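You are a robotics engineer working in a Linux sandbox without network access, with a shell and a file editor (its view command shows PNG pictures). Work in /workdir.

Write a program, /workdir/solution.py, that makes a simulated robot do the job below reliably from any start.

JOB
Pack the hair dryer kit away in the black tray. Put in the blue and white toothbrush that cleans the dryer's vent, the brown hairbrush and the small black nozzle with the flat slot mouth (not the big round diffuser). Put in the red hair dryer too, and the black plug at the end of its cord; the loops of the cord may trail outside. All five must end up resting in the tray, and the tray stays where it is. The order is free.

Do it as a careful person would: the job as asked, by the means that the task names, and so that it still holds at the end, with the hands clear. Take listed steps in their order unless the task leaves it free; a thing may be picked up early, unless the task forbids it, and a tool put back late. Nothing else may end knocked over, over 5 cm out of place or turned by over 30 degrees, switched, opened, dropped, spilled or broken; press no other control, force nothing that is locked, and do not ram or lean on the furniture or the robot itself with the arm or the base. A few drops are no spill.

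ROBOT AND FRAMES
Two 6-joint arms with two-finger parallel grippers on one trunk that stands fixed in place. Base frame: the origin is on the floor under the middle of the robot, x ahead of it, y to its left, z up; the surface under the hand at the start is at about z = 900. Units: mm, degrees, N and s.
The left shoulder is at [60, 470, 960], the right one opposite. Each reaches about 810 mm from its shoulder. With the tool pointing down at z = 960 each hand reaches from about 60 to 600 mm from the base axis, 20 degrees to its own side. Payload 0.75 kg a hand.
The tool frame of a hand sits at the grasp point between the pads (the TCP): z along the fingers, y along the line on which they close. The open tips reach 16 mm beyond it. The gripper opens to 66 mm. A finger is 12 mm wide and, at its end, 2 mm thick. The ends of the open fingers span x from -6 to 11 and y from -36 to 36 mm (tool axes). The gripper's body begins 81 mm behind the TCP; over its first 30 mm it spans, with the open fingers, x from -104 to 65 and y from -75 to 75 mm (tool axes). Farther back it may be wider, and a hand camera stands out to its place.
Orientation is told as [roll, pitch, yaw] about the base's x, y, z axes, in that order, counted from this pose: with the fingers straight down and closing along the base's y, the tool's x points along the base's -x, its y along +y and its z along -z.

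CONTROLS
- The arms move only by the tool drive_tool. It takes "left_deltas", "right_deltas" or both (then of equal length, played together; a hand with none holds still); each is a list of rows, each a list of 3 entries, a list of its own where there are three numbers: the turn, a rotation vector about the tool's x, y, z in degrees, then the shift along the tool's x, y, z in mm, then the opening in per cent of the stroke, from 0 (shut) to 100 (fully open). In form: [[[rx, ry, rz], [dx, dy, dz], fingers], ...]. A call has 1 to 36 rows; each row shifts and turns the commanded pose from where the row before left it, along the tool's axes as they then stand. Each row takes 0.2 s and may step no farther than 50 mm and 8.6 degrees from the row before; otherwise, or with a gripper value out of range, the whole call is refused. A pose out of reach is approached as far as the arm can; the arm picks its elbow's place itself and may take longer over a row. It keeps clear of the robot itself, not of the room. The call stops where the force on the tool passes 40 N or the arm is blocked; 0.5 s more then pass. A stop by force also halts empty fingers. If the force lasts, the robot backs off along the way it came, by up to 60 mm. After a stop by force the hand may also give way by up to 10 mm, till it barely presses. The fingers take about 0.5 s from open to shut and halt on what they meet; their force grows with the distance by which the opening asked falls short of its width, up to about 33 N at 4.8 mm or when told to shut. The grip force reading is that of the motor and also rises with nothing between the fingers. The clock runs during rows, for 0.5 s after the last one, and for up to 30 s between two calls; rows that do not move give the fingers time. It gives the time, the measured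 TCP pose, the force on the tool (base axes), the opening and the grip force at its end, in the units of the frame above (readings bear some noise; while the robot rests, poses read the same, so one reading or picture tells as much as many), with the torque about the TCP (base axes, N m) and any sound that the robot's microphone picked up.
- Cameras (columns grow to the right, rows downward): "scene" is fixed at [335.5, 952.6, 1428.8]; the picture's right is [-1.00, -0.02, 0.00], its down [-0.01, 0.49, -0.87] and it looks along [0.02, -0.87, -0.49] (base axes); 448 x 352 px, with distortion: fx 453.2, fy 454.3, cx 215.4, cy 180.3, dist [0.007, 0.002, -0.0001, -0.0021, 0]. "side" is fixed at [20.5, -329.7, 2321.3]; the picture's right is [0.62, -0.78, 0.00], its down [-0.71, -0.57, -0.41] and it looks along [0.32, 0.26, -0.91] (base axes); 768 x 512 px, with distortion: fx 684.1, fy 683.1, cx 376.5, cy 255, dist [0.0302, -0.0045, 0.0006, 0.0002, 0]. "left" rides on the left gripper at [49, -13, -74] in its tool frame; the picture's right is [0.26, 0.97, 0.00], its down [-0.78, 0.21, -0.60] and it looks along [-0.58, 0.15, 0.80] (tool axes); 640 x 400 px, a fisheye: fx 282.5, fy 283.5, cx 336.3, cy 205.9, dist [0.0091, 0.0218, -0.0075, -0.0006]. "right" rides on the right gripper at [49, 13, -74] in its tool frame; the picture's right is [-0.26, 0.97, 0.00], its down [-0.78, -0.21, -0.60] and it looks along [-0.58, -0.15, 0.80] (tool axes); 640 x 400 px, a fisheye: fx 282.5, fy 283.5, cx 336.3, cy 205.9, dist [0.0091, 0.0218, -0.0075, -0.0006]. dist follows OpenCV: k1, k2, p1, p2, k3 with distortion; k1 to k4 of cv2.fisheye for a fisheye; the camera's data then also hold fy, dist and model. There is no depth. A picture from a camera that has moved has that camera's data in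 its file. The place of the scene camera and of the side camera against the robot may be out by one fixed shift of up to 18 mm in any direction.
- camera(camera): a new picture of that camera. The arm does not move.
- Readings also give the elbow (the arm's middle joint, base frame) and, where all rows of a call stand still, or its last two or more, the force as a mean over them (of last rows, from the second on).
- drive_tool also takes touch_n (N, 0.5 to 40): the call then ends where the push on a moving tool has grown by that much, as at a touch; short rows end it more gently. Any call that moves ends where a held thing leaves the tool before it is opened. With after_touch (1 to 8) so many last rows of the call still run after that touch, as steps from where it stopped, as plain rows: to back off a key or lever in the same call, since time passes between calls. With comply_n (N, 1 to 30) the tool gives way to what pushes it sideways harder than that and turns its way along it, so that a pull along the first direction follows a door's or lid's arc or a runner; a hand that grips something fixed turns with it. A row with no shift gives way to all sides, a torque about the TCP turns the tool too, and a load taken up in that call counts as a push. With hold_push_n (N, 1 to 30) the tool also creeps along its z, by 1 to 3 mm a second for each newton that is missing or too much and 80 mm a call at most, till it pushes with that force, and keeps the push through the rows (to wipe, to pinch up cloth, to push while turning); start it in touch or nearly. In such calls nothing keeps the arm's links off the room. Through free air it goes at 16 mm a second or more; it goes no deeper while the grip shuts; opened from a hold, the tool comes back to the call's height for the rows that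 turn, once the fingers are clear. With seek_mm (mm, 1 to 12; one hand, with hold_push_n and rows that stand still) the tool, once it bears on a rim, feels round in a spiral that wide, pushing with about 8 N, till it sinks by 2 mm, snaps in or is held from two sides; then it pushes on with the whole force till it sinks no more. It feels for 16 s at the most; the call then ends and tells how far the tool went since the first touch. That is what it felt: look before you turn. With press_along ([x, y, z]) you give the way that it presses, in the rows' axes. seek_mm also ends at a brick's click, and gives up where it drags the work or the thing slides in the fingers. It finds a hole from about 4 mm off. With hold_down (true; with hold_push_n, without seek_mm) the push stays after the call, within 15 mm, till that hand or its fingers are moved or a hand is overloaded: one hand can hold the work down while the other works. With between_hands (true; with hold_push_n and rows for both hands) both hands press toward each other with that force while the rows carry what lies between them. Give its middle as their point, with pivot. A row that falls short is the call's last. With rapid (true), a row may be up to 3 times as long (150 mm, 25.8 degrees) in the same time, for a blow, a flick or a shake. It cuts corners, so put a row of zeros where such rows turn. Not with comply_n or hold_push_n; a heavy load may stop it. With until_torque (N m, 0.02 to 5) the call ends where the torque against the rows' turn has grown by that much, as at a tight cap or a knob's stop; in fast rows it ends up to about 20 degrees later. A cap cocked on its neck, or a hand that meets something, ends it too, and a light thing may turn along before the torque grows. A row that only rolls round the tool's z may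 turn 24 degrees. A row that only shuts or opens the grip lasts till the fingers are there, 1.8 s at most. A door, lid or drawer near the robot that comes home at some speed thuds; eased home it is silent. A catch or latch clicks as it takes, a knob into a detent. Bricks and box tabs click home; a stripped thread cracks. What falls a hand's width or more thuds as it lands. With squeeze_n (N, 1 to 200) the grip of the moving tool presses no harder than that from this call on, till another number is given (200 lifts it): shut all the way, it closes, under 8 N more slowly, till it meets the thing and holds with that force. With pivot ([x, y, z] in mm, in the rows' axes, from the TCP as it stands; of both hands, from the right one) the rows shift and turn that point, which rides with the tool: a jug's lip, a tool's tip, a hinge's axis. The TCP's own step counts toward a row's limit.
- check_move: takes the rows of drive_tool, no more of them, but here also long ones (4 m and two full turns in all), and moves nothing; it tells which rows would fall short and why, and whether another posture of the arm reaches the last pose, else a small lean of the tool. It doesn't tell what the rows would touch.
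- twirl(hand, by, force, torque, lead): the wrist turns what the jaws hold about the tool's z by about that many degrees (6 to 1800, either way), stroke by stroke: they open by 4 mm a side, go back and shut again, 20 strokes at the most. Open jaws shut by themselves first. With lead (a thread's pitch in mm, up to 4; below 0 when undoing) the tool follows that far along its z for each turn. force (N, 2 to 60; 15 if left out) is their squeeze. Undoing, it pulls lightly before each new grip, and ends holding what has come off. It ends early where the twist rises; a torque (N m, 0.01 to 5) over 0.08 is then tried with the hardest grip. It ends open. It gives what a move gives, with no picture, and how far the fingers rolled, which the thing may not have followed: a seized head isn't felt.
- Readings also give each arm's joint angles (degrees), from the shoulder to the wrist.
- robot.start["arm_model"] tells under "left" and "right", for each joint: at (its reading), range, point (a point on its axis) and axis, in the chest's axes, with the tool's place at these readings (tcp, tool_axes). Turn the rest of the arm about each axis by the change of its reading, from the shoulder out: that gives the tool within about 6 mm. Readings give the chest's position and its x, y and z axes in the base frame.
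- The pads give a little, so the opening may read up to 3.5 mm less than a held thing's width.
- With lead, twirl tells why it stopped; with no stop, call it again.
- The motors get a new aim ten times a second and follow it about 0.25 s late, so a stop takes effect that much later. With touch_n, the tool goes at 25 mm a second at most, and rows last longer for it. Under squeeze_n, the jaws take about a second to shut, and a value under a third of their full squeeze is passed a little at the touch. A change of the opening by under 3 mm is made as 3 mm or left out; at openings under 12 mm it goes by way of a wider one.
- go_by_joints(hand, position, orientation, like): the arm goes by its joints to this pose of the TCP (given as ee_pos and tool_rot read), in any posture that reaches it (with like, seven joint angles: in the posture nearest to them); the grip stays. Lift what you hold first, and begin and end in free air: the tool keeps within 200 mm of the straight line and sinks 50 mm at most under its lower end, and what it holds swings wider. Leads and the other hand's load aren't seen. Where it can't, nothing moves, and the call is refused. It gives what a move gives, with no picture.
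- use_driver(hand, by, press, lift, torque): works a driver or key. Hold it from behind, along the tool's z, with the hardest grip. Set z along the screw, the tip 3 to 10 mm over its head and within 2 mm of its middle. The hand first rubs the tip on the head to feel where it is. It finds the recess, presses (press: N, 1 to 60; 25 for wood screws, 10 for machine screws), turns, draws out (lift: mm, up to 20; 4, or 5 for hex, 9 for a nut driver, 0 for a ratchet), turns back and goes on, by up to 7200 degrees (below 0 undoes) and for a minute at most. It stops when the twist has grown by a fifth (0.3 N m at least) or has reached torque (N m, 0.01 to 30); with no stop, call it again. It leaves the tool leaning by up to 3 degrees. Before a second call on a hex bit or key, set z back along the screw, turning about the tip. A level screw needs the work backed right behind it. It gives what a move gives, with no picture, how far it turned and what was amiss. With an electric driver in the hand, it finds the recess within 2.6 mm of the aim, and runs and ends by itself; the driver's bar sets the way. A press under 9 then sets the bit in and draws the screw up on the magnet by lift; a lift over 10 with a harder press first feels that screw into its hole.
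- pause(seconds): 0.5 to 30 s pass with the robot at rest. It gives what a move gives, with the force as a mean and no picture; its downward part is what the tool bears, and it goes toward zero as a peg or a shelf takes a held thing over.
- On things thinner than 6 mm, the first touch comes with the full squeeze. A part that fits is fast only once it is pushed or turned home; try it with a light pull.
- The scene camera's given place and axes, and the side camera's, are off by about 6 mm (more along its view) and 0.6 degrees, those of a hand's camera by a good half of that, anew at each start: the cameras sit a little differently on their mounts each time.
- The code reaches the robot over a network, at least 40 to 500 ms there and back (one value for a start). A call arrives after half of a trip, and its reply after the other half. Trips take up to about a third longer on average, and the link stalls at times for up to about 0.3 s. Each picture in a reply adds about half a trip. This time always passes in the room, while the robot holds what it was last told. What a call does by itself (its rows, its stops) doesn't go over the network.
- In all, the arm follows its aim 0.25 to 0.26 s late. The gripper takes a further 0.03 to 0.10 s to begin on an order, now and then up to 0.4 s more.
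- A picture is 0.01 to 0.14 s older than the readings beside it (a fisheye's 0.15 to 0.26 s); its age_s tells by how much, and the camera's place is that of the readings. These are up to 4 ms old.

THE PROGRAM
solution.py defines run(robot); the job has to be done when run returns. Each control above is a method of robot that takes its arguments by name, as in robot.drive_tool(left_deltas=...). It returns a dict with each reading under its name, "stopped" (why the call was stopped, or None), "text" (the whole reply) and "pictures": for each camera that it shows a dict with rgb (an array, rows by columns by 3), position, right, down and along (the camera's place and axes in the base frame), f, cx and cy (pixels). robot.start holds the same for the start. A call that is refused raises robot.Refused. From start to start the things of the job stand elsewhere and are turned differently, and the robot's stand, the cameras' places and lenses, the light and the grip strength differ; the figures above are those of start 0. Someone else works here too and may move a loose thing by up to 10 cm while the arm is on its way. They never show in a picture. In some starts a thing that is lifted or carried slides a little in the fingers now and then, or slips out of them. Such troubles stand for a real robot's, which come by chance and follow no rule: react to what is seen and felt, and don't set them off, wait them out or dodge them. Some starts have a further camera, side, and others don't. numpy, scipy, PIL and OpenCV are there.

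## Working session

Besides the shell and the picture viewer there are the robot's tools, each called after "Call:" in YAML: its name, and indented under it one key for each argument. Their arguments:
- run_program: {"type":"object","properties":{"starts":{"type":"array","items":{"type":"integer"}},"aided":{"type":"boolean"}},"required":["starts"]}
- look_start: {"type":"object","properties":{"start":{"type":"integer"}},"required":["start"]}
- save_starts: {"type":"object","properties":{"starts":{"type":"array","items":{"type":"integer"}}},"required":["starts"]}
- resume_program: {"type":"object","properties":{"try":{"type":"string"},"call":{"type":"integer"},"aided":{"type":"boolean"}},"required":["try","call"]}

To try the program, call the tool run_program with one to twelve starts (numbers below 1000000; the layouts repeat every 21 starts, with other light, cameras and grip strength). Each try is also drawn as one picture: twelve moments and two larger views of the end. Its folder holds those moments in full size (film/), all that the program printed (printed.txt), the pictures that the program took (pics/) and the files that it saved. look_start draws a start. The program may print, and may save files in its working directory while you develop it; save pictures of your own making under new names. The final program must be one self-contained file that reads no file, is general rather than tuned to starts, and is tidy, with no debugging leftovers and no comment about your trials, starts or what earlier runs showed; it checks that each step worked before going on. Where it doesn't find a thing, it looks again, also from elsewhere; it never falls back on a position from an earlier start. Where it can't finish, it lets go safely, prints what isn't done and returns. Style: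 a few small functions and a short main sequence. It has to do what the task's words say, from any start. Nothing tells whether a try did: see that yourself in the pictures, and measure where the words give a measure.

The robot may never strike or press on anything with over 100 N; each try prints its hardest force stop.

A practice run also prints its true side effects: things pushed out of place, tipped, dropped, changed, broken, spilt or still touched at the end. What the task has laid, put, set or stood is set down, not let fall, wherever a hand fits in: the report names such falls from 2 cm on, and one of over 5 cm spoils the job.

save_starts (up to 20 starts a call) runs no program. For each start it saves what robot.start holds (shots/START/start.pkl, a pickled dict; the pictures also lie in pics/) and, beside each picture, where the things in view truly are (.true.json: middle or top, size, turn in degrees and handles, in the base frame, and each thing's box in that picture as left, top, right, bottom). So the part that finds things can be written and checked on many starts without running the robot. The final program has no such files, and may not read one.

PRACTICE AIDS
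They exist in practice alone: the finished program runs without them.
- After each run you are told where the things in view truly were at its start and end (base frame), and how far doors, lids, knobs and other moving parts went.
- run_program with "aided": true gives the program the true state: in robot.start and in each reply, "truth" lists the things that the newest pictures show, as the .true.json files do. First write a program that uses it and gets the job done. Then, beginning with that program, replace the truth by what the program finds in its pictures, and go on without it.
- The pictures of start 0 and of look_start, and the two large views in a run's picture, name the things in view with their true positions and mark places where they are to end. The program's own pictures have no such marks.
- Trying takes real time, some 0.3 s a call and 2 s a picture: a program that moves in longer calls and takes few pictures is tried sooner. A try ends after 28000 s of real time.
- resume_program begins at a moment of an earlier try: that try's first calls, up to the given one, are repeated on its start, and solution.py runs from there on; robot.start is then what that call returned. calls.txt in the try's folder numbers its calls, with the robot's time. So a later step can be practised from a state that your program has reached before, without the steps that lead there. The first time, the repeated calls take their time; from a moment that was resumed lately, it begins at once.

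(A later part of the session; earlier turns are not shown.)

Call:
run_program:
  starts: [88,92,94,96,86,104]
  aided: true

```text
start 88: the program ran to its end; ended at 705 s after 314 calls; force stops 2, the hardest at 40 N; side effects: none; picture: runs/014_start88/film.png
truly, at the start (base frame, mm): toothbrush middle [575.0, 280.0, 908.0], turned 27.0 degrees; accessory tray middle [567.0, 79.0, 910.0], turned -89.0 degrees; hairbrush middle [501.0, 498.0, 920.0], turned -106.0 degrees; concentrator nozzle middle [419.0, 275.0, 928.0], turned 0.0 degrees; hair dryer plug middle [426.0, -90.0, 909.0], turned 92.0 degrees; hair dryer middle [650.0, -386.0, 921.0], turned 130.0 degrees; hair dryer cord middle [491.0, -266.0, 905.0]
truly, at the end (base frame, mm): toothbrush middle [440.0, 101.0, 912.0], turned 111.0 degrees; accessory tray middle [569.0, 75.0, 910.0], turned -89.0 degrees; hairbrush middle [636.0, 141.0, 924.0], turned -19.0 degrees; concentrator nozzle middle [510.0, 316.0, 928.0], turned -6.0 degrees; hair dryer plug middle [429.0, -9.0, 913.0], turned 89.0 degrees; hair dryer middle [568.0, 17.0, 930.0], turned -114.0 degrees; hair dryer cord middle [471.0, -211.0, 910.0]; outlet switch middle [696.0, 645.0, 1017.0], turned to -12.0 degrees (shut -12.0, open 12.0)
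truly, parts that move: hair dryer switch slides from 0 (shut) to 22 (open) mm: 0 at the start, 0 to 0 on the way, 0 at the end; outlet switch turns from -12 (shut) to 12 (open) degrees: -12 at the start, -12 to -12 on the way, -12 at the end; right grey cupboard door turns from 0 (shut) to 108 (open) degrees: 0 at the start, 0 to 0 on the way, 0 at the end; fan wheel turns from 0 (shut) to 360 (open) degrees: -0.3 at the start, -1.4 to 1.9 on the way, 0.5 at the end
Trying again: the left arm stopped: stopped in row 3 (left hand): the force on the tool passed its limit at 40 N (the readings are from after the stop); the commanded pose is now the measured one.
Trying again: the nozzle is not where it was.
Done: all five things lie in the tray.

start 92: the program ran to its end; ended at 970 s after 452 calls; force stops 0; side effects: none; picture: runs/014_start92/film.png
truly, at the start (base frame, mm): toothbrush middle [566.0, 301.0, 908.0], turned 9.0 degrees; accessory tray middle [520.0, 130.0, 910.0], turned -90.0 degrees; hairbrush middle [592.0, 493.0, 920.0], turned -93.0 degrees; concentrator nozzle middle [372.0, 342.0, 928.0], turned -166.0 degrees; hair dryer plug middle [426.0, -40.0, 909.0], turned 92.0 degrees; hair dryer middle [650.0, -336.0, 921.0], turned 130.0 degrees; hair dryer cord middle [491.0, -216.0, 905.0]
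truly, at the end (base frame, mm): toothbrush middle [582.0, 217.0, 912.0], turned -9.0 degrees; accessory tray middle [518.0, 131.0, 910.0], turned -90.0 degrees; hairbrush middle [554.0, 169.0, 924.0], turned -13.0 degrees; concentrator nozzle middle [405.0, 118.0, 932.0], turned -29.0 degrees; hair dryer plug middle [383.0, 55.0, 913.0], turned 92.0 degrees; hair dryer middle [510.0, 70.0, 930.0], turned -114.0 degrees; outlet switch middle [696.0, 695.0, 1017.0], turned to -12.0 degrees (shut -12.0, open 12.0)
truly, parts that move: outlet switch turns from -12 (shut) to 12 (open) degrees: -12 at the start, -12 to -12 on the way, -12 at the end; hair dryer switch slides from 0 (shut) to 22 (open) mm: 0 at the start, 0 to 0 on the way, 0 at the end; fan wheel turns from 0 (shut) to 360 (open) degrees: -7.1 at the start, -8 to -5.8 on the way, -7.3 at the end
Done: all five things lie in the tray.

start 94: the program ran to its end; ended at 1205 s after 487 calls; force stops 0; side effects: none; picture: runs/014_start94/film.png
truly, at the start (base frame, mm): toothbrush middle [632.0, 270.0, 908.0], turned 163.0 degrees; accessory tray middle [520.0, 80.0, 910.0], turned -90.0 degrees; hairbrush middle [381.0, 432.0, 920.0], turned 46.0 degrees; concentrator nozzle middle [484.0, 272.0, 928.0], turned 120.0 degrees; hair dryer plug middle [426.0, -90.0, 909.0], turned 92.0 degrees; hair dryer middle [650.0, -386.0, 921.0], turned 130.0 degrees; hair dryer cord middle [490.0, -266.0, 905.0]
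truly, at the end (base frame, mm): toothbrush middle [463.0, 154.0, 912.0], turned -170.0 degrees; accessory tray middle [519.0, 79.0, 910.0], turned -90.0 degrees; hairbrush middle [381.0, 432.0, 920.0], turned 46.0 degrees; concentrator nozzle middle [401.0, 67.0, 932.0], turned 94.0 degrees; hair dryer plug middle [408.0, -4.0, 912.0], turned 99.0 degrees; hair dryer middle [557.0, 23.0, 930.0], turned -116.0 degrees; hair dryer cord middle [455.0, -197.0, 910.0]; outlet switch middle [696.0, 645.0, 1017.0], turned to -12.0 degrees (shut -12.0, open 12.0)
truly, parts that move: outlet switch turns from -12 (shut) to 12 (open) degrees: -12 at the start, -12 to -12 on the way, -12 at the end; hair dryer switch slides from 0 (shut) to 22 (open) mm: 0 at the start, 0 to 0 on the way, 0 at the end; fan wheel turns from 0 (shut) to 360 (open) degrees: -1.3 at the start, -1.5 to -0.6 on the way, -0.8 at the end
Trying again: the hairbrush is not where it was.
Trying again: the hairbrush is not where it was.
Trying again: the hairbrush is not where it was.
Trying again: the hairbrush is not where it was.
Not done: not seen in the tray: hair dryer, hairbrush.

start 96: the program ran to its end; ended at 625 s after 332 calls; force stops 0; side effects: none; picture: runs/014_start96/film.png
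truly, at the start (base frame, mm): toothbrush middle [588.0, 359.0, 908.0], turned 11.0 degrees; accessory tray middle [520.0, 130.0, 910.0], turned -90.0 degrees; hairbrush middle [518.0, 559.0, 920.0], turned -53.0 degrees; concentrator nozzle middle [369.0, 315.0, 928.0], turned 178.0 degrees; hair dryer plug middle [426.0, -40.0, 909.0], turned 92.0 degrees; hair dryer middle [650.0, -336.0, 921.0], turned 130.0 degrees; hair dryer cord middle [491.0, -216.0, 905.0]
truly, at the end (base frame, mm): toothbrush middle [437.0, 118.0, 917.0], turned 80.0 degrees; accessory tray middle [520.0, 130.0, 910.0], turned -90.0 degrees; hairbrush middle [578.0, 212.0, 924.0], turned -10.0 degrees; concentrator nozzle middle [392.0, 200.0, 932.0], turned 59.0 degrees; hair dryer plug middle [382.0, 31.0, 912.0], turned 114.0 degrees; hair dryer middle [528.0, 93.0, 930.0], turned -107.0 degrees
truly, parts that move: outlet switch turns from -12 (shut) to 12 (open) degrees: -12 at the start, -12 to -12 on the way, -12 at the end; hair dryer switch slides from 0 (shut) to 22 (open) mm: 0 at the start, 0 to 0 on the way, 0 at the end; fan wheel turns from 0 (shut) to 360 (open) degrees: -3.1 at the start, -3.1 to -2.5 on the way, -2.6 at the end
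Done: all five things lie in the tray.

start 86: the program ran to its end; ended at 687 s after 325 calls; force stops 1, the hardest at 40 N; side effects: none; picture: runs/014_start86/film.png
truly, at the start (base frame, mm): toothbrush middle [544.0, 228.0, 908.0], turned 3.0 degrees; accessory tray middle [470.0, 30.0, 910.0], turned -90.0 degrees; hairbrush middle [488.0, 430.0, 920.0], turned -56.0 degrees; concentrator nozzle middle [342.0, 232.0, 928.0], turned -19.0 degrees; hair dryer plug middle [376.0, -140.0, 909.0], turned 92.0 degrees; hair dryer middle [600.0, -436.0, 921.0], turned 130.0 degrees; comb middle [400.0, 950.0, 902.0], turned -90.0 degrees; hair dryer cord middle [441.0, -316.0, 905.0]; outlet switch middle [646.0, 595.0, 1017.0], turned to -12.0 degrees (shut -12.0, open 12.0); diffuser middle [700.0, 850.0, 939.0], turned -90.0 degrees
truly, at the end (base frame, mm): toothbrush middle [510.0, 120.0, 912.0], turned 0.0 degrees; accessory tray middle [470.0, 30.0, 910.0], turned -90.0 degrees; hairbrush middle [401.0, 29.0, 924.0], turned -60.0 degrees; concentrator nozzle middle [342.0, -10.0, 932.0], turned -28.0 degrees; hair dryer plug middle [341.0, -84.0, 915.0], turned 88.0 degrees; hair dryer middle [539.0, -1.0, 931.0], turned -96.0 degrees; hair dryer cord middle [427.0, -279.0, 910.0]; outlet switch middle [646.0, 595.0, 1017.0], turned to -12.0 degrees (shut -12.0, open 12.0)
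truly, parts that move: outlet switch turns from -12 (shut) to 12 (open) degrees: -12 at the start, -12 to -12 on the way, -12 at the end; hair dryer switch slides from 0 (shut) to 22 (open) mm: 0 at the start, 0 to 0 on the way, 0 at the end; right grey cupboard door turns from 0 (shut) to 108 (open) degrees: 0 at the start, 0 to 0 on the way, 0 at the end; fan wheel turns from 0 (shut) to 360 (open) degrees: 0 at the start, 0 to 1.1 on the way, 0.7 at the end; middle yellow cupboard door turns from 0 (shut) to 108 (open) degrees: 0 at the start, 0 to 0 on the way, 0 at the end
Trying again: the right arm stopped: stopped in row 5 (right hand): the force on the tool passed its limit at 40 N (the readings are from after the stop); the commanded pose is now the measured one.
Done: all five things lie in the tray.

start 104: the program ran to its end; ended at 629 s after 313 calls; force stops 0; side effects: none; picture: runs/014_start104/film.png
truly, at the start (base frame, mm): toothbrush middle [540.0, 321.0, 908.0], turned 161.0 degrees; accessory tray middle [448.0, 129.0, 910.0], turned -91.0 degrees; hairbrush middle [464.0, 475.0, 920.0], turned -39.0 degrees; concentrator nozzle middle [294.0, 344.0, 928.0], turned -60.0 degrees; hair dryer plug middle [376.0, -40.0, 909.0], turned 92.0 degrees; hair dryer middle [600.0, -336.0, 921.0], turned 130.0 degrees; hair dryer cord middle [441.0, -216.0, 905.0]; hair dryer switch middle [620.0, -301.0, 942.0], slid to 0.0 (shut 0.0, open 22.0)
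truly, at the end (base frame, mm): toothbrush middle [383.0, 197.0, 912.0], turned -18.0 degrees; accessory tray middle [448.0, 129.0, 910.0], turned -91.0 degrees; hairbrush middle [480.0, 195.0, 924.0], turned -13.0 degrees; concentrator nozzle middle [338.0, 102.0, 932.0], turned -180.0 degrees; hair dryer plug middle [302.0, 33.0, 912.0], turned 98.0 degrees; hair dryer middle [443.0, 79.0, 930.0], turned -114.0 degrees; outlet switch middle [646.0, 695.0, 1017.0], turned to -12.0 degrees (shut -12.0, open 12.0); hair dryer cord middle [356.0, -154.0, 909.0]; fan wheel middle [424.0, 142.0, 943.0], turned to -0.1 degrees (shut 0.0, open 360.0)
truly, parts that move: hair dryer switch slides from 0 (shut) to 22 (open) mm: 0 at the start, 0 to 0 on the way, 0 at the end; outlet switch turns from -12 (shut) to 12 (open) degrees: -12 at the start, -12 to -12 on the way, -12 at the end; fan wheel turns from 0 (shut) to 360 (open) degrees: 0.1 at the start, -0.1 to 0.1 on the way, -0.1 at the end
Done: all five things lie in the tray.
```

```bash
cd /workdir; ls; ls src dev; wc -l src/*.py; ls -d 0*_start* | tail -30
```

```text
dev
pics
runs
shots
solution.py
src
start0
v
dev:
base.py
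build.sh
c1.py
c2.py
c3.py
cal.pkl
d1.py
d2.py
d3.py
d4.py
e1.py
e2.py
e3.py
e4.py
e5.py
f1.py
fit1.pkl
fit1.py
fit2.pkl
fit2.py
fit3.py
g1.py
g2.py
geo.py
k1.py
k2.py
k3.py
k4.py
k5.py
kin.py
lib.py
ls_starts.py
m1.py
m2.py
max_left_0.npy
max_left_2.npy
max_left_5.npy
max_left_6.npy
max_right_0.npy
max_right_2.npy
max_right_5.npy
max_right_6.npy
mv.py
p1.py
p2.py
r1.py
r2.py
r3.py
r4.py
r5.py
r6.py
s1.py
s2.py
sheet.py
sidebird.py
spy.py
src_v4
t1.py
t2.py
t3.py
t4.py
tr.sh
truth.py

src:
a_shapes.py
b_arm.py
c_vision.py
c_xfind.py
d_plan.py
e_handle.py
f_job.py
  126 src/a_shapes.py
  135 src/b_arm.py
  155 src/c_vision.py
   99 src/c_xfind.py
  222 src/d_plan.py
   85 src/e_handle.py
  149 src/f_job.py
  971 totalls: cannot access '0*_start*': No such file or directory
```

```bash
cd /workdir; cat src/a_*.py src/b_*.py
```

```text
"""Packs the hair dryer kit into the black tray, guided by the two hand cameras.

Lengths are in mm and angles in degrees, in the base frame. A thing lies at a place (x, y, yaw);
a hand is at a pose (x, y, z, yaw, lean, roll).
"""
from collections import Counter, namedtuple
from contextlib import suppress
from dataclasses import dataclass, replace
from functools import cache, partial
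from itertools import pairwise, product

import cv2
import numpy as np
from scipy.optimize import least_squares
from scipy.spatial import ConvexHull
from scipy.spatial.transform import Rotation

COUNTER, FLOOR, RIM = 900., 904., 920.   # heights of the counter, the tray's floor and its rim
TRAY = np.array([185., 135.])            # half sizes of the tray, outside
INSIDE = TRAY - 10
STROKE = 66.
DOWN = np.diag([-1., 1., -1.])


# ---------------------------------------------------------------- the things

def part(colour, *ellipsoids):
    """A convex part of one colour, as points on ellipsoids (centre, half sizes) that span it."""
    ball = np.array([[np.cos(a) * np.cos(e), np.sin(a) * np.cos(e), np.sin(e)]
                     for a in np.radians(range(0, 360, 30)) for e in np.radians(range(-90, 91, 45))])
    return colour, np.vstack([e[:3] + ball * e[3:] for e in np.array(ellipsoids, float)])


@dataclass(eq=False)
class Thing:
    """Its frame has the origin under the grasp point; the fingers close across the first axis."""
    name: str
    parts: list
    grip: tuple                  # the TCP's height over what it lies on, the width held, the opening to come with
    enough: float                # the score from which a sighting of it counts
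    weights: tuple = (.4, .3, .07)   # how much its edges and each of its colours count toward that
    roll: int = 12               # how far the hand may be rolled to the side
    slides: tuple = (0,)         # how far along it the grasp may be shifted
    turns: tuple = (0, 180)      # the hand's yaws against it
    yaws: tuple = (0, 360, 10)   # the range of its yaws in the tray

    @property
    def colours(self):
        return list({colour: None for colour, _ in self.parts if colour})

    @property
    def black(self):
        return self.colours[0] == 'dark'


DRYER = Thing('hair dryer', [
    part('red', (53, 25, 35, 37, 37, 35), (58, -5, 33, 37, 18, 34), (72, -104, 19, 20, 2, 19)),
    part('dark', (16, 0, 27, 6, 19, 17), (-57, 0, 14, 9, 15, 14)),
    part('dark', (-67, 0, 12, 3, 5, 5), (-78, 0, 9, 3, 4, 4))],
    (25, 32, 62), .33, roll=28, yaws=(60, 111, 5))
PLUG = Thing('plug', [
    part('dark', (-10, 0, 8, 2, 9, 6), (14, 0, 9, 1, 14, 8)),
    part('dark', (17, -11, 9, 4, 6, 9), (17, 11, 9, 4, 6, 9)),
    part('dark', (-30, 0, 6, 1, 4.5, 4.5), (-12, 0, 8, 1, 6.5, 6)),
    *(part('brass', (22, y, 9, 1, 1.2, 2), (35, y, 9, 1, 1.2, 2)) for y in (-6.4, 6.4))],
    (14, 24, 38), .42, (.55, .08, .3), yaws=(130, 191, 10))
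HAIRBRUSH = Thing('hairbrush', [
    part('brown', (-74, 0, 9, 13, 13, 9), (10, 0, 9, 5, 11, 9)),
    part('brown', (10, 0, 9, 3, 11, 8), (45, 0, 9, 10, 28, 9), (85, 0, 9, 20, 32, 9), (118, 0, 9, 28, 28, 9)),
    part('dark', (68, 0, 21, 20, 24, 5), (118, 0, 21, 22, 24, 5)),
    part(None, (70, 0, 38, 10, 18, 4), (125, 0, 38, 10, 18, 4))],
    (18, 22, 48), .38, slides=(0, -20, -40))
TOOTHBRUSH = Thing('toothbrush', [
    part('blue', (-44, 0, 5, 1, 7.5, 5), (27, 0, 5, 3, 5.5, 4)),
    part('pale', (-65, 0, 5, 7, 7, 5), (-46, 0, 5, 1, 7, 5)),
    part('pale', (32, 0, 5, 2, 5, 3), (110, 0, 8, 6, 6, 8))],
    (15, 13, 36), .35, slides=(0, 20, -25, -50))
NOZZLE = Thing('nozzle', [
    part('dark', (0, 0, 1, 24, 24, 1), (0, 0, 12, 24, 24, 1), (-27, 0, 54, 6, 7, 2), (27, 0, 54, 6, 7, 2)),
    part('hollow', (0, 0, 55, 31, 5.5, 1))],
    (19, 48, 66), .47, (.5, .17, .2), turns=(0, 180, 25, -25, 155, -155), yaws=(0, 360, 30))
BARREL, FUNNEL = (replace(thing, parts=thing.parts[:1]) for thing in (DRYER, NOZZLE))
KIT = [PLUG, DRYER, HAIRBRUSH, TOOTHBRUSH, NOZZLE]   # the plug goes first: the dryer's cord would push it against the rim
BY_SIZE = [DRYER, HAIRBRUSH, TOOTHBRUSH, NOZZLE, PLUG]


def wrap(angle):
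    return (angle + 180) % 360 - 180


def from_frame(place, points):
    """Points (x, y, ...) given in the frame of a place, as seen from outside it. Broadcasts."""
    place, points = np.asarray(place, float), np.asarray(points, float)
    xy = place[..., 0] + 1j * place[..., 1] + np.exp(1j * np.radians(place[..., 2])) * (points[..., 0] + 1j * points[..., 1])
    rest = np.broadcast_to(points[..., 2:], xy.shape + (points.shape[-1] - 2,))
    return np.concatenate([np.stack([xy.real, xy.imag], -1), rest], -1)


def to_frame(place, points):
    """The inverse of from_frame, for one place."""
    points = np.array(points, float)
    points[..., :2] -= place[:2]
    return from_frame((0, 0, -place[2]), points)


@cache
def footprint(thing):
    """Points round the outlines of a thing's parts, seen from above."""
    hulls = [cv2.convexHull(points[:, :2].astype(np.float32)) for _, points in thing.parts]
    corners = [cv2.approxPolyDP(hull, 1.5, True)[:, 0] for hull in hulls]
    return np.vstack([np.linspace(a, b, int(np.linalg.norm(b - a) / 15) + 1, endpoint=False)
                      for c in corners for a, b in zip(c, np.roll(c, 1, 0))])


def rim_gap(tray, points):
    """How far points lie inside the tray's rim; below 0 if they are beyond it."""
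    over = np.abs(to_frame(tray, points)[..., :2]) - (INSIDE - 12)
    return 12 - np.linalg.norm(np.maximum(over, 0), axis=-1) - np.minimum(over.max(-1), 0)


def rest_height(tray, place):
    return FLOOR if rim_gap(tray, place[:2]) > 0 else COUNTER


def fill(picture, points, value):
    cv2.fillConvexPoly(picture, cv2.convexHull(np.int32(np.round(points * 16))), value, shift=4)


# ---------------------------------------------------------------- the arms

class Trouble(Exception):
    """A step did not go as planned; it can be tried again."""


def tool_axes(pose):
    """The tool's axes (as columns) at poses: leaned forward, rolled to the side, then turned."""
    (cy, cl, cr), (sy, sl, sr) = (f(np.radians(np.moveaxis(pose[..., 3:], -1, 0))) for f in (np.cos, np.sin))
    axes = [(-cl, sl * sr, -sl * cr), (0 * cr, cr, sr), (sl, cl * sr, -cl * cr)]
    return np.stack([np.stack([cy * x - sy * y, sy * x + cy * y, z], -1) for x, y, z in axes], -1)


def backed(pose, distance):
    """The pose drawn back along the fingers."""
    return pose - np.r_[distance * tool_axes(pose)[:, 2], 0, 0, 0]


def raised(pose, height):
    return pose + np.array([0, 0, height, 0, 0, 0])


def rotation(vector):
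    return cv2.Rodrigues(np.radians(vector))[0]


def turn_between(first, second):
    return Rotation.from_matrix(first.T @ second).as_rotvec(degrees=True)


class Arm:
    """One arm. Its poses are true ones: the calibrated offsets are added to the joints' readings."""
    JOINTS = [0, 1, 3, 4, 5, 6]
    WRIST = 200.     # from the wrist to the TCP

    def __init__(self, robot, name):
        self.robot, self.name = robot, name
        model, chest = robot.start['arm_model'][name], np.array(robot.start['chest position'])
        self.zero, self.axes, points = (np.array(model[key])[self.JOINTS] for key in ('at', 'axis', 'point'))
        self.points, self.tcp, self.tool = points + chest, model['tcp'] + chest, np.array(model['tool_axes']).T
        self.shoulder = self.points[1]
        self.side = np.sign(self.shoulder[1])
        self.errors = np.zeros(9)    # the offsets of the six joints, and the camera's turn on its mount
        self.eye = np.array([49., -13 * self.side, -74])   # the camera's place in the tool's frame
        self.way = np.zeros(6)       # the direction in which each joint was last driven
        self.opening = STROKE
        self.read(robot.start)

    def read(self, reply):
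        self.joints = np.array(reply[self.name + '_joint angles'])[self.JOINTS]
        self.width = reply[self.name + '_gripper_width']

    def chain(self, joints):
        """The tool's axes and place at these joint angles, and how they change with them."""
        turn, shift, axes, points = np.eye(3), np.zeros(3), [], []
        for axis, point, angle in zip(self.axes, self.points, joints - self.zero):
            axes.append(turn @ axis)
            points.append(turn @ point + shift)
            turn = turn @ rotation(axis * angle)
            shift = points[-1] - turn @ point
        tcp = turn @ self.tcp + shift
        return turn @ self.tool, tcp, np.hstack([np.radians(np.cross(axes, tcp - points)), axes]).T

    def solve(self, pose, joints):
        """The joint readings, near the given ones, at which the hand is at the pose."""
        wanted = tool_axes(pose)
        for _ in range(6):
            axes, tcp, slopes = self.chain(joints + self.errors[:6])
            miss = np.r_[pose[:3] - tcp, axes @ turn_between(axes, wanted)]
            joints = joints + np.clip(np.linalg.lstsq(slopes, miss, rcond=None)[0], -10, 10)
        return joints

    @property
    def pose(self):
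        axes, tcp, _ = self.chain(self.joints + self.errors[:6])
        lean, roll, yaw = Rotation.from_matrix(axes @ DOWN).as_euler('yxz', degrees=True)
        return np.r_[tcp, yaw, -lean, roll]

    def wrist(self, pose):
        """The wrist's place, from the shoulder."""
        return pose[..., :3] - self.WRIST * tool_axes(pose)[..., 2] - self.shoulder

    def twist(self, pose):
        """The hand's yaw against the arm's own bearing."""
        wrist = self.wrist(pose)
        return wrap(pose[..., 3] - np.degrees(np.arctan2(wrist[..., 1], wrist[..., 0])))

    def within_reach(self, pose, reach=585):
        """The pose, drawn in toward the shoulder as far as needed."""
        wrist = self.wrist(pose)
        scale = np.sqrt(reach ** 2 - wrist[2] ** 2) / np.linalg.norm(wrist[:2])
        return pose + np.r_[min(scale - 1, 0) * wrist[:2], 0, 0, 0, 0]

    def path(self, start, goal, step):
        """Poses up to the goal: the wrist goes straight and its last joint stays within its range."""
        change = goal - start
        change[3] = wrap(change[3])
        change[3] += 360 * np.round((self.twist(goal) - self.twist(start) - change[3]) / 360)
        count = int(np.ceil((np.linalg.norm(change[:3]) + 5 * np.linalg.norm(change[3:]) + 1e-6) / step))
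        shares = np.linspace(0, 1, count + 1)[1:, None]
        poses = start + shares * change
        poses[:, :2] += (self.wrist(start) * (1 - shares) + self.wrist(goal) * shares - self.wrist(poses))[:, :2]
        return poses

    def drive(self, rows):
        for first in range(0, len(rows), 36):
            reply = self.robot.drive_tool(**{self.name + '_deltas': [
                [list(map(float, turn)), list(map(float, shift)), float(100 * self.opening / STROKE)]
                for turn, shift in rows[first:first + 36]]})
            self.read(reply)
            if reply['stopped']:
                self.way = np.zeros(6)
                raise Trouble(f'the {self.name} arm stopped: {reply["stopped"]}')

    def move(self, goal, step=35):
        """Goes to the pose. Where a joint turns round, the lag that friction gives it is taken up first."""
        start = self.pose
        play = np.array([.12, .3 + .0012 * np.linalg.norm(start[:2] - self.shoulder[:2]), .48, .1, .25, .2])
        joints, aims = self.joints, [self.joints + self.way * play]
        for pose in self.path(start, goal, step):
            ahead = self.solve(pose, joints)
            way = np.where(np.abs(ahead - joints) > .04, np.sign(ahead - joints), self.way)
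            if (way != self.way).any():
                aims.append(joints + way * play)
            joints, self.way = ahead, way
            aims.append(joints + way * play)
        aims = [self.chain(aim) for aim in aims]
        self.drive([(turn_between(a[0], b[0]), a[0].T @ (b[1] - a[1])) for a, b in zip(aims, aims[1:])])
        return np.linalg.norm(self.pose[:3] - goal[:3])

    def set_fingers(self, opening):
        self.opening = opening
        self.drive([(np.zeros(3), np.zeros(3))] * 2)
```

```bash
cd /workdir; cat src/c_vision.py src/c_xfind.py
```

```text
# ---------------------------------------------------------------- seeing

# Where the open fingers show in the left hand's picture; in the right hand's they are mirrored.
FINGERS = [[(-40, 150), (30, 128), (110, 133), (264, 108), (268, 165), (215, 260), (170, 370), (140, 400), (-40, 400)],
           [(400, 185), (420, 148), (545, 226), (600, 236), (630, 270), (680, 400), (423, 400), (416, 280)]]
TIPS = [[(-90, 127), (-40, 5), (-2, 40)], [(90, 171), (34, 22), (-18, 36)]]   # corner, from the middle column, and edges
GATES = 100, 40, 15, 6, 3   # how many pixels a point may lie off the tray's outline, round by round


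def soft(value):
    return np.clip(value, -1, 1)


class View:
    """A picture of a hand camera, with how much each pixel looks like each colour (-1 to 1)."""

    def __init__(self, arm, picture):
        self.arm, self.joints, self.picture = arm, arm.joints, picture
        self.mount = arm.chain(arm.joints)[0].T @ np.array([picture[key] for key in ('right', 'down', 'along')]).T
        self.centre, self.focal = np.array([picture['cx'], picture['cy']]), np.array([picture['f'], picture['fy']])
        self.lens = np.r_[picture['dist'][::-1], 1]
        clear = np.zeros(picture['rgb'].shape[:2], np.uint8)
        cv2.circle(clear, tuple(map(int, self.centre)), 316, 1, -1)
        for finger in np.array(FINGERS[:1]), np.array(FINGERS[1:]):
            cv2.fillPoly(clear, finger if arm.side > 0 else finger * [-1, 1] + [674, 0], 0)
        self.clear = cv2.erode(clear, np.ones((3, 3)), borderValue=0) > 0
        rgb = cv2.GaussianBlur(picture['rgb'].astype(np.float32), (0, 0), .8)
        seen = rgb[self.clear]
        white = np.median(seen[seen.sum(1) > .7 * np.percentile(seen.sum(1), 97)], 0)
        self.light = (rgb / white).mean(2)
        red, green, blue = np.moveaxis(np.log(rgb / white + .06), 2, 0)
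        warm, yellow = red - green, green - blue
        gilt = cv2.morphologyEx(rgb / white @ np.float32([0, 1, -1]), cv2.MORPH_TOPHAT, np.ones((9, 9)))
        gilt *= cv2.dilate(cv2.blur(warm, (5, 5)), np.ones((7, 7))) < .25
        depth = cv2.morphologyEx(np.log(np.minimum(self.light, .25) + .03), cv2.MORPH_BLACKHAT, np.ones((35, 35)))
        self.colours = {
            'hollow': soft((depth - .5) / .2),
            'brass': cv2.dilate(soft((gilt - .032) / .014), np.ones((2, 2))),
            'red': cv2.morphologyEx(soft(np.minimum(warm - .4, .3 * warm + .05 - yellow) / .1), cv2.MORPH_CLOSE, np.ones((11, 11))),
            'brown': soft(np.minimum(np.minimum(warm - .2, yellow - .1), yellow - .3 * warm) / .07),
            'blue': soft((blue - red - .4) / .15),
            'dark': soft(np.minimum(.45 - self.light, .25 - np.abs(red - blue)) / .08),
            'pale': soft(np.minimum(self.light - .4, .45 - np.abs(red - blue)) / .08)}

    def camera(self, errors=None):
        """The camera's true axes and place."""
        errors = self.arm.errors if errors is None else errors
        axes, tcp, _ = self.arm.chain(self.joints + errors[:6])
        return axes @ rotation(errors[6:]) @ self.mount, tcp + axes @ self.arm.eye

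    def pixels(self, points):
        axes, eye = self.camera()
        rays = (points - eye) @ axes
        across = np.linalg.norm(rays[..., :2], axis=-1, keepdims=True) + 1e-9
        angle = np.arctan2(across, rays[..., 2:])
        return self.centre + self.focal * rays[..., :2] / across * angle * np.polyval(self.lens, angle ** 2)

    def rays(self, pixels):
        flat = (pixels - self.centre) / self.focal
        angle = bent = np.linalg.norm(flat, axis=-1, keepdims=True) + 1e-9
        for _ in range(5):
            angle = bent / np.polyval(self.lens, angle ** 2)
        return np.concatenate([flat / bent * np.sin(angle), np.cos(angle)], -1)

    def from_above(self, layers, grid):
        """Layers of the picture as they fall on a grid of points; zero where nothing is seen."""
        pixels = self.pixels(grid).astype(np.float32)
        return [cv2.remap(np.float32(layer * self.clear), pixels, None, cv2.INTER_LINEAR) for layer in layers]

    def tray_border(self, tray):
        """Rays to the border of the dark areas that lie mostly on the tray, and to points just beyond it."""
        dark = cv2.morphologyEx(np.uint8((self.light < .45) & self.clear), cv2.MORPH_OPEN, np.ones((13, 13)))
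        count, areas = cv2.connectedComponents(dark)
        rows, columns = (index[::7] for index in np.nonzero(dark))
        inside = outline_miss(self, self.rays(np.c_[columns, rows]), tray) > 0
        dark = (np.bincount(areas[rows, columns], inside - .4, count) > 10)[areas]
        border = (cv2.dilate(np.uint8(dark), np.ones((3, 3))) > dark) & (self.light > .45) & (cv2.erode(np.uint8(self.clear), np.ones((7, 7))) > 0)
        rows, columns = (index[::3] for index in np.nonzero(border))
        light = cv2.GaussianBlur(self.light, (0, 0), 2)
        outward = np.stack([slope[rows, columns] for slope in np.gradient(light)[::-1]], -1)
        outward /= np.linalg.norm(outward, axis=1, keepdims=True) + 1e-9
        pixels = np.c_[columns, rows] - outward / 2
        return self.rays(np.stack([pixels, pixels + 2 * outward]))


def place_camera(views):
    """Finds where an arm's camera sits on its hand, from the corners of the fingertips in its pictures."""
    arm, dark = views[0].arm, soft((.45 - np.max([view.light for view in views], 0)) / .1)
    across, offsets = [], []
    for (corner, *edges), y in zip(np.array(TIPS) * [int(arm.side), 1], (-33.8, 33.8)):
        wedge = -np.ones((33, 33), np.float32)
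        fill(wedge, 16 + np.array([(0, 0), *edges, sum(edges)]), 1)
        left, top = corner + (307, -30)
        score = cv2.filter2D(dark, -1, wedge / wedge.size)[top:top + 61, left:left + 61]
        if score.max() < .9:
            return False
        ray = views[0].mount @ views[0].rays(np.add((left, top), cv2.minMaxLoc(score)[3]))
        across.append(np.eye(3) - np.outer(ray, ray))
        offsets.append(across[-1] @ (8.6, y * arm.side, 16))
    arm.eye = np.linalg.solve(sum(across), sum(offsets))
    return True


def grid_round(centre, half, cell, height):
    steps = np.arange(-int(half / cell), int(half / cell) + 1) * cell
    return np.stack(np.broadcast_arrays(centre[0] + steps, centre[1] + steps[:, None], height), -1)


def on_plane(eye, rays, height):
    return eye + rays * (height - eye[2]) / np.minimum(rays[..., 2:], -.05)


def spot_tray(views):
    """The rough place of the tray: a dark oblong of its size with the light counter round it."""
    grid = grid_round((480, 0), 700, 8, RIM)
    dark = sum(view.from_above([soft((.45 - view.light) / .1)], grid)[0] for view in views)
    dark, best = soft(dark / 2), (-np.inf, None)
    for yaw in range(-90, 90, 5):
        gap = rim_gap((0, 0, yaw), grid_round((0, 0), 280, 8, 0))
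        score = cv2.filter2D(dark, -1, np.select([gap > 50, gap > 0, gap > -20, gap > -50], [.3, 1, 0, -1]), borderType=cv2.BORDER_CONSTANT)
        best = max(best, (score.max(), (*grid.reshape(-1, 3)[score.argmax(), :2], yaw)))
    return np.array(best[1])


def outline_miss(view, rays, tray, errors=None):
    """By how many pixels rays pass inside the tray's outline."""
    axes, eye = view.camera(errors)
    gap = np.maximum(*(rim_gap(tray, on_plane(eye, rays @ axes.T, height)) for height in (COUNTER, RIM - 3)))
    distance = np.linalg.norm(on_plane(eye, rays @ axes.T, RIM) - eye, axis=-1)
    return (gap + 10) * 280 * (eye[2] - RIM) ** .5 / distance ** 1.5


def fit_tray(views, tray, spread, gates=GATES):
    """Fits the tray's place and the errors of the views' arms, known so far to that spread, to the tray's outline.

    Sets the arms' errors; gives the place and how many points of the outline agree with it."""
    arms = list({view.arm: None for view in views})
    prior = np.concatenate([tray] + [arm.errors for arm in arms])
    spread = np.concatenate([[30, 30, 5]] + [spread] * len(arms))

    def misses(shift, borders):
        values = prior + shift * spread
        errors = dict(zip(arms, values[3:].reshape(-1, 9)))
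        return [outline_miss(view, rays, values[:3], errors[view.arm]) for view, rays in zip(views, borders)]

    borders, shift = [view.tray_border(tray) for view in views], np.zeros(len(prior))
    for gate in gates:
        near = [rays[0][(np.abs(at) < gate) & (at - beyond > .8)] for rays, (at, beyond) in zip(borders, misses(shift, borders))]
        shift = least_squares(lambda s: np.r_[np.arctan(np.concatenate(misses(s, near)) * 3 / gate), s * 2], shift, max_nfev=8).x
    values = prior + shift * spread
    for arm, errors in zip(arms, values[3:].reshape(-1, 9)):
        arm.errors = errors
    return values[:3], np.sum(np.abs(np.concatenate(misses(shift, near))) < 1.5)


# ---------------------------------------------------------------- finding the things

FRONT = 240.   # what is nearer than this belongs to the robot
Sighting = namedtuple('Sighting', 'score place')


def slopes(picture, blur):
    """The gradient as complex numbers."""
    along_rows, along_columns = np.gradient(cv2.GaussianBlur(np.float32(picture), (0, 0), blur))
    return along_columns + 1j * along_rows


def evidence(view, thing, tray, surface, grid, cell):
    """What a view shows on a grid: whether it is seen, its edges' doubled direction, and the thing's colours."""
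    seen, light, *colours = view.from_above([1, view.light] + [view.colours[name] for name in thing.colours], grid)
    level, sure = np.log(light + .03), cv2.erode(seen, np.ones((7, 7))) > .99
    if thing.black:   # the tray's black rim is left out, but the plug's pins may lie against it
        gap = rim_gap(tray, grid)
        own = gap > (-7 if thing is PLUG else 4) if surface == FLOOR else gap < -11
        sure, colours = sure & own, [colour * own for colour in colours]
    slope = slopes(level, 1) / cell
    edges = slope ** 2 / (np.abs(slope) ** 2 + .001) * sure
    return np.float32([seen, edges.real, edges.imag] + colours)


def pattern(thing, place, surface, eye, cell, reach):
    """The weights for the layers of evidence, for a thing as it is seen from the eye."""
    labels, size = np.zeros((2 * reach + 1,) * 2, np.uint8), 2 * int(7 / cell) + 1
    for colour, points in thing.parts:
        shadow = on_plane(eye, from_frame(place, points) + [0, 0, surface] - eye, surface + 10)
        fill(labels, (shadow[:, :2] - place[:2]) / cell + reach, 1 + thing.colours.index(colour) if colour else 255)
    areas = [np.uint8(labels == 1 + k) for k in range(len(thing.colours))]
    rings = [cv2.dilate(area, np.ones((size, size))) * (labels <= k) for k, area in enumerate(areas)]
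    edges = sum(slope ** 2 / (np.abs(slope) + 1e-6) for slope in (slopes(area, .7) for area in areas))
    edges *= cv2.dilate(np.uint8(labels == 255), np.ones((3, 3))) == 0
    edges *= thing.weights[0] / np.abs(edges).sum()
    return np.float32([edges.real, edges.imag] + [
        weight * (area / (area.sum() + 1) - ring / (ring.sum() + 1)) for weight, area, ring in zip(thing.weights[1:], areas, rings)])


def visible(view, centre):
    return view.from_above([1], grid_round(centre, 40, 5, FLOOR))[0].mean()


def best_views(views, centre):
    """The few views that show the surroundings of a point best."""
    worth = [visible(view, centre) / np.sum((view.camera()[1] - np.r_[centre[:2], FLOOR]) ** 2) for view in views]
    return [views[k] for k in np.argsort(worth)[::-1][:3] if worth[k] >= .4 * max(worth)]


def rank(sighting):
    return -sighting.score


def match(thing, views, tray, surface, centre, half, cell, yaws):
    """Sightings of a thing on a surface within half of the centre, the best first.

    Over a wide area the views are merged into one from far above."""
    reach = int((np.linalg.norm(footprint(thing), axis=1).max() + 60) / cell)
    grid = grid_round(centre, half + reach * cell, cell, surface + 10)
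    shown = [(view.camera()[1], evidence(view, thing, tray, surface, grid, cell)) for view in views]
    count = max(sum(visible(view, centre) for view in views), .7)
    if half > 300:
        total = sum(layers / np.sum((grid - eye) ** 2 / 400 ** 2, -1) ** 3 for eye, layers in shown)
        shown = [(np.r_[centre[:2], 1e5], np.float32(total / (total[0] + .02)))]
    scores = [sum(cv2.matchTemplate(layer, weights, cv2.TM_CCORR) for eye, layers in shown for layer, weights in zip(
        layers[1:], pattern(thing, np.r_[centre[:2], yaw], surface, eye, cell, reach))) for yaw in yaws]
    grid, turn = grid[reach:-reach, reach:-reach], np.argmax(scores, 0)
    best = np.max(scores, 0) / count - 2 * (((rim_gap(tray, grid) > 0) != (surface == FLOOR)) | (grid[..., 0] < FRONT))
    peaks = zip(*np.nonzero(best == cv2.dilate(best, np.ones((int(80 / cell),) * 2))))
    return sorted((Sighting(best[at], np.r_[grid[at][:2], wrap(yaws[turn[at]])]) for at in peaks), key=rank)


def locate(thing, views, tray, expected, half):
    """Sightings of a thing just where it is expected, and within half of there: in the tray and outside, either way round."""
    views, gap = best_views(views, expected), rim_gap(tray, expected[:2])
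    for surface in [FLOOR] * (gap > -half).item() + [COUNTER] * (gap < half).item():
        best = partial(match, thing, views, tray, surface)
        found = best(expected, half, 3, range(0, 360, 10))[0].place
        for place in expected, found, best(found, 60, 3, found[2] + np.arange(170, 191, 10))[0].place:
            place = best(place, 6, 1.5, place[2] + np.arange(-8, 9, 4))[0].place
            yield best(place, 2, 1, place[2] + np.arange(-2, 3, 2))[0]


def search(thing, views, tray, others):
    """Sightings of a thing in the tray, and at the likeliest places on the counter."""
    yield from locate(thing, views, tray, tray, 170)
    seeds = match(FUNNEL if thing is NOZZLE else thing, views, tray, COUNTER, (480, 0), 700, 4, range(0, 360, 10))
    for seed in [seed for seed in seeds[:8] if not mistaken(thing, seed.place, others)][:3]:
        yield from locate(thing, views, tray, seed.place, 30)


def mistaken(thing, place, others):
    """Whether a black thing would lie where another thing is known to be."""
    return thing.black and any(
        cv2.pointPolygonTest(cv2.convexHull(np.float32(points[:, :2])), to_frame(lying, place[:2]), True) > -6
        for other, lying in others for _, points in other.parts)
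```

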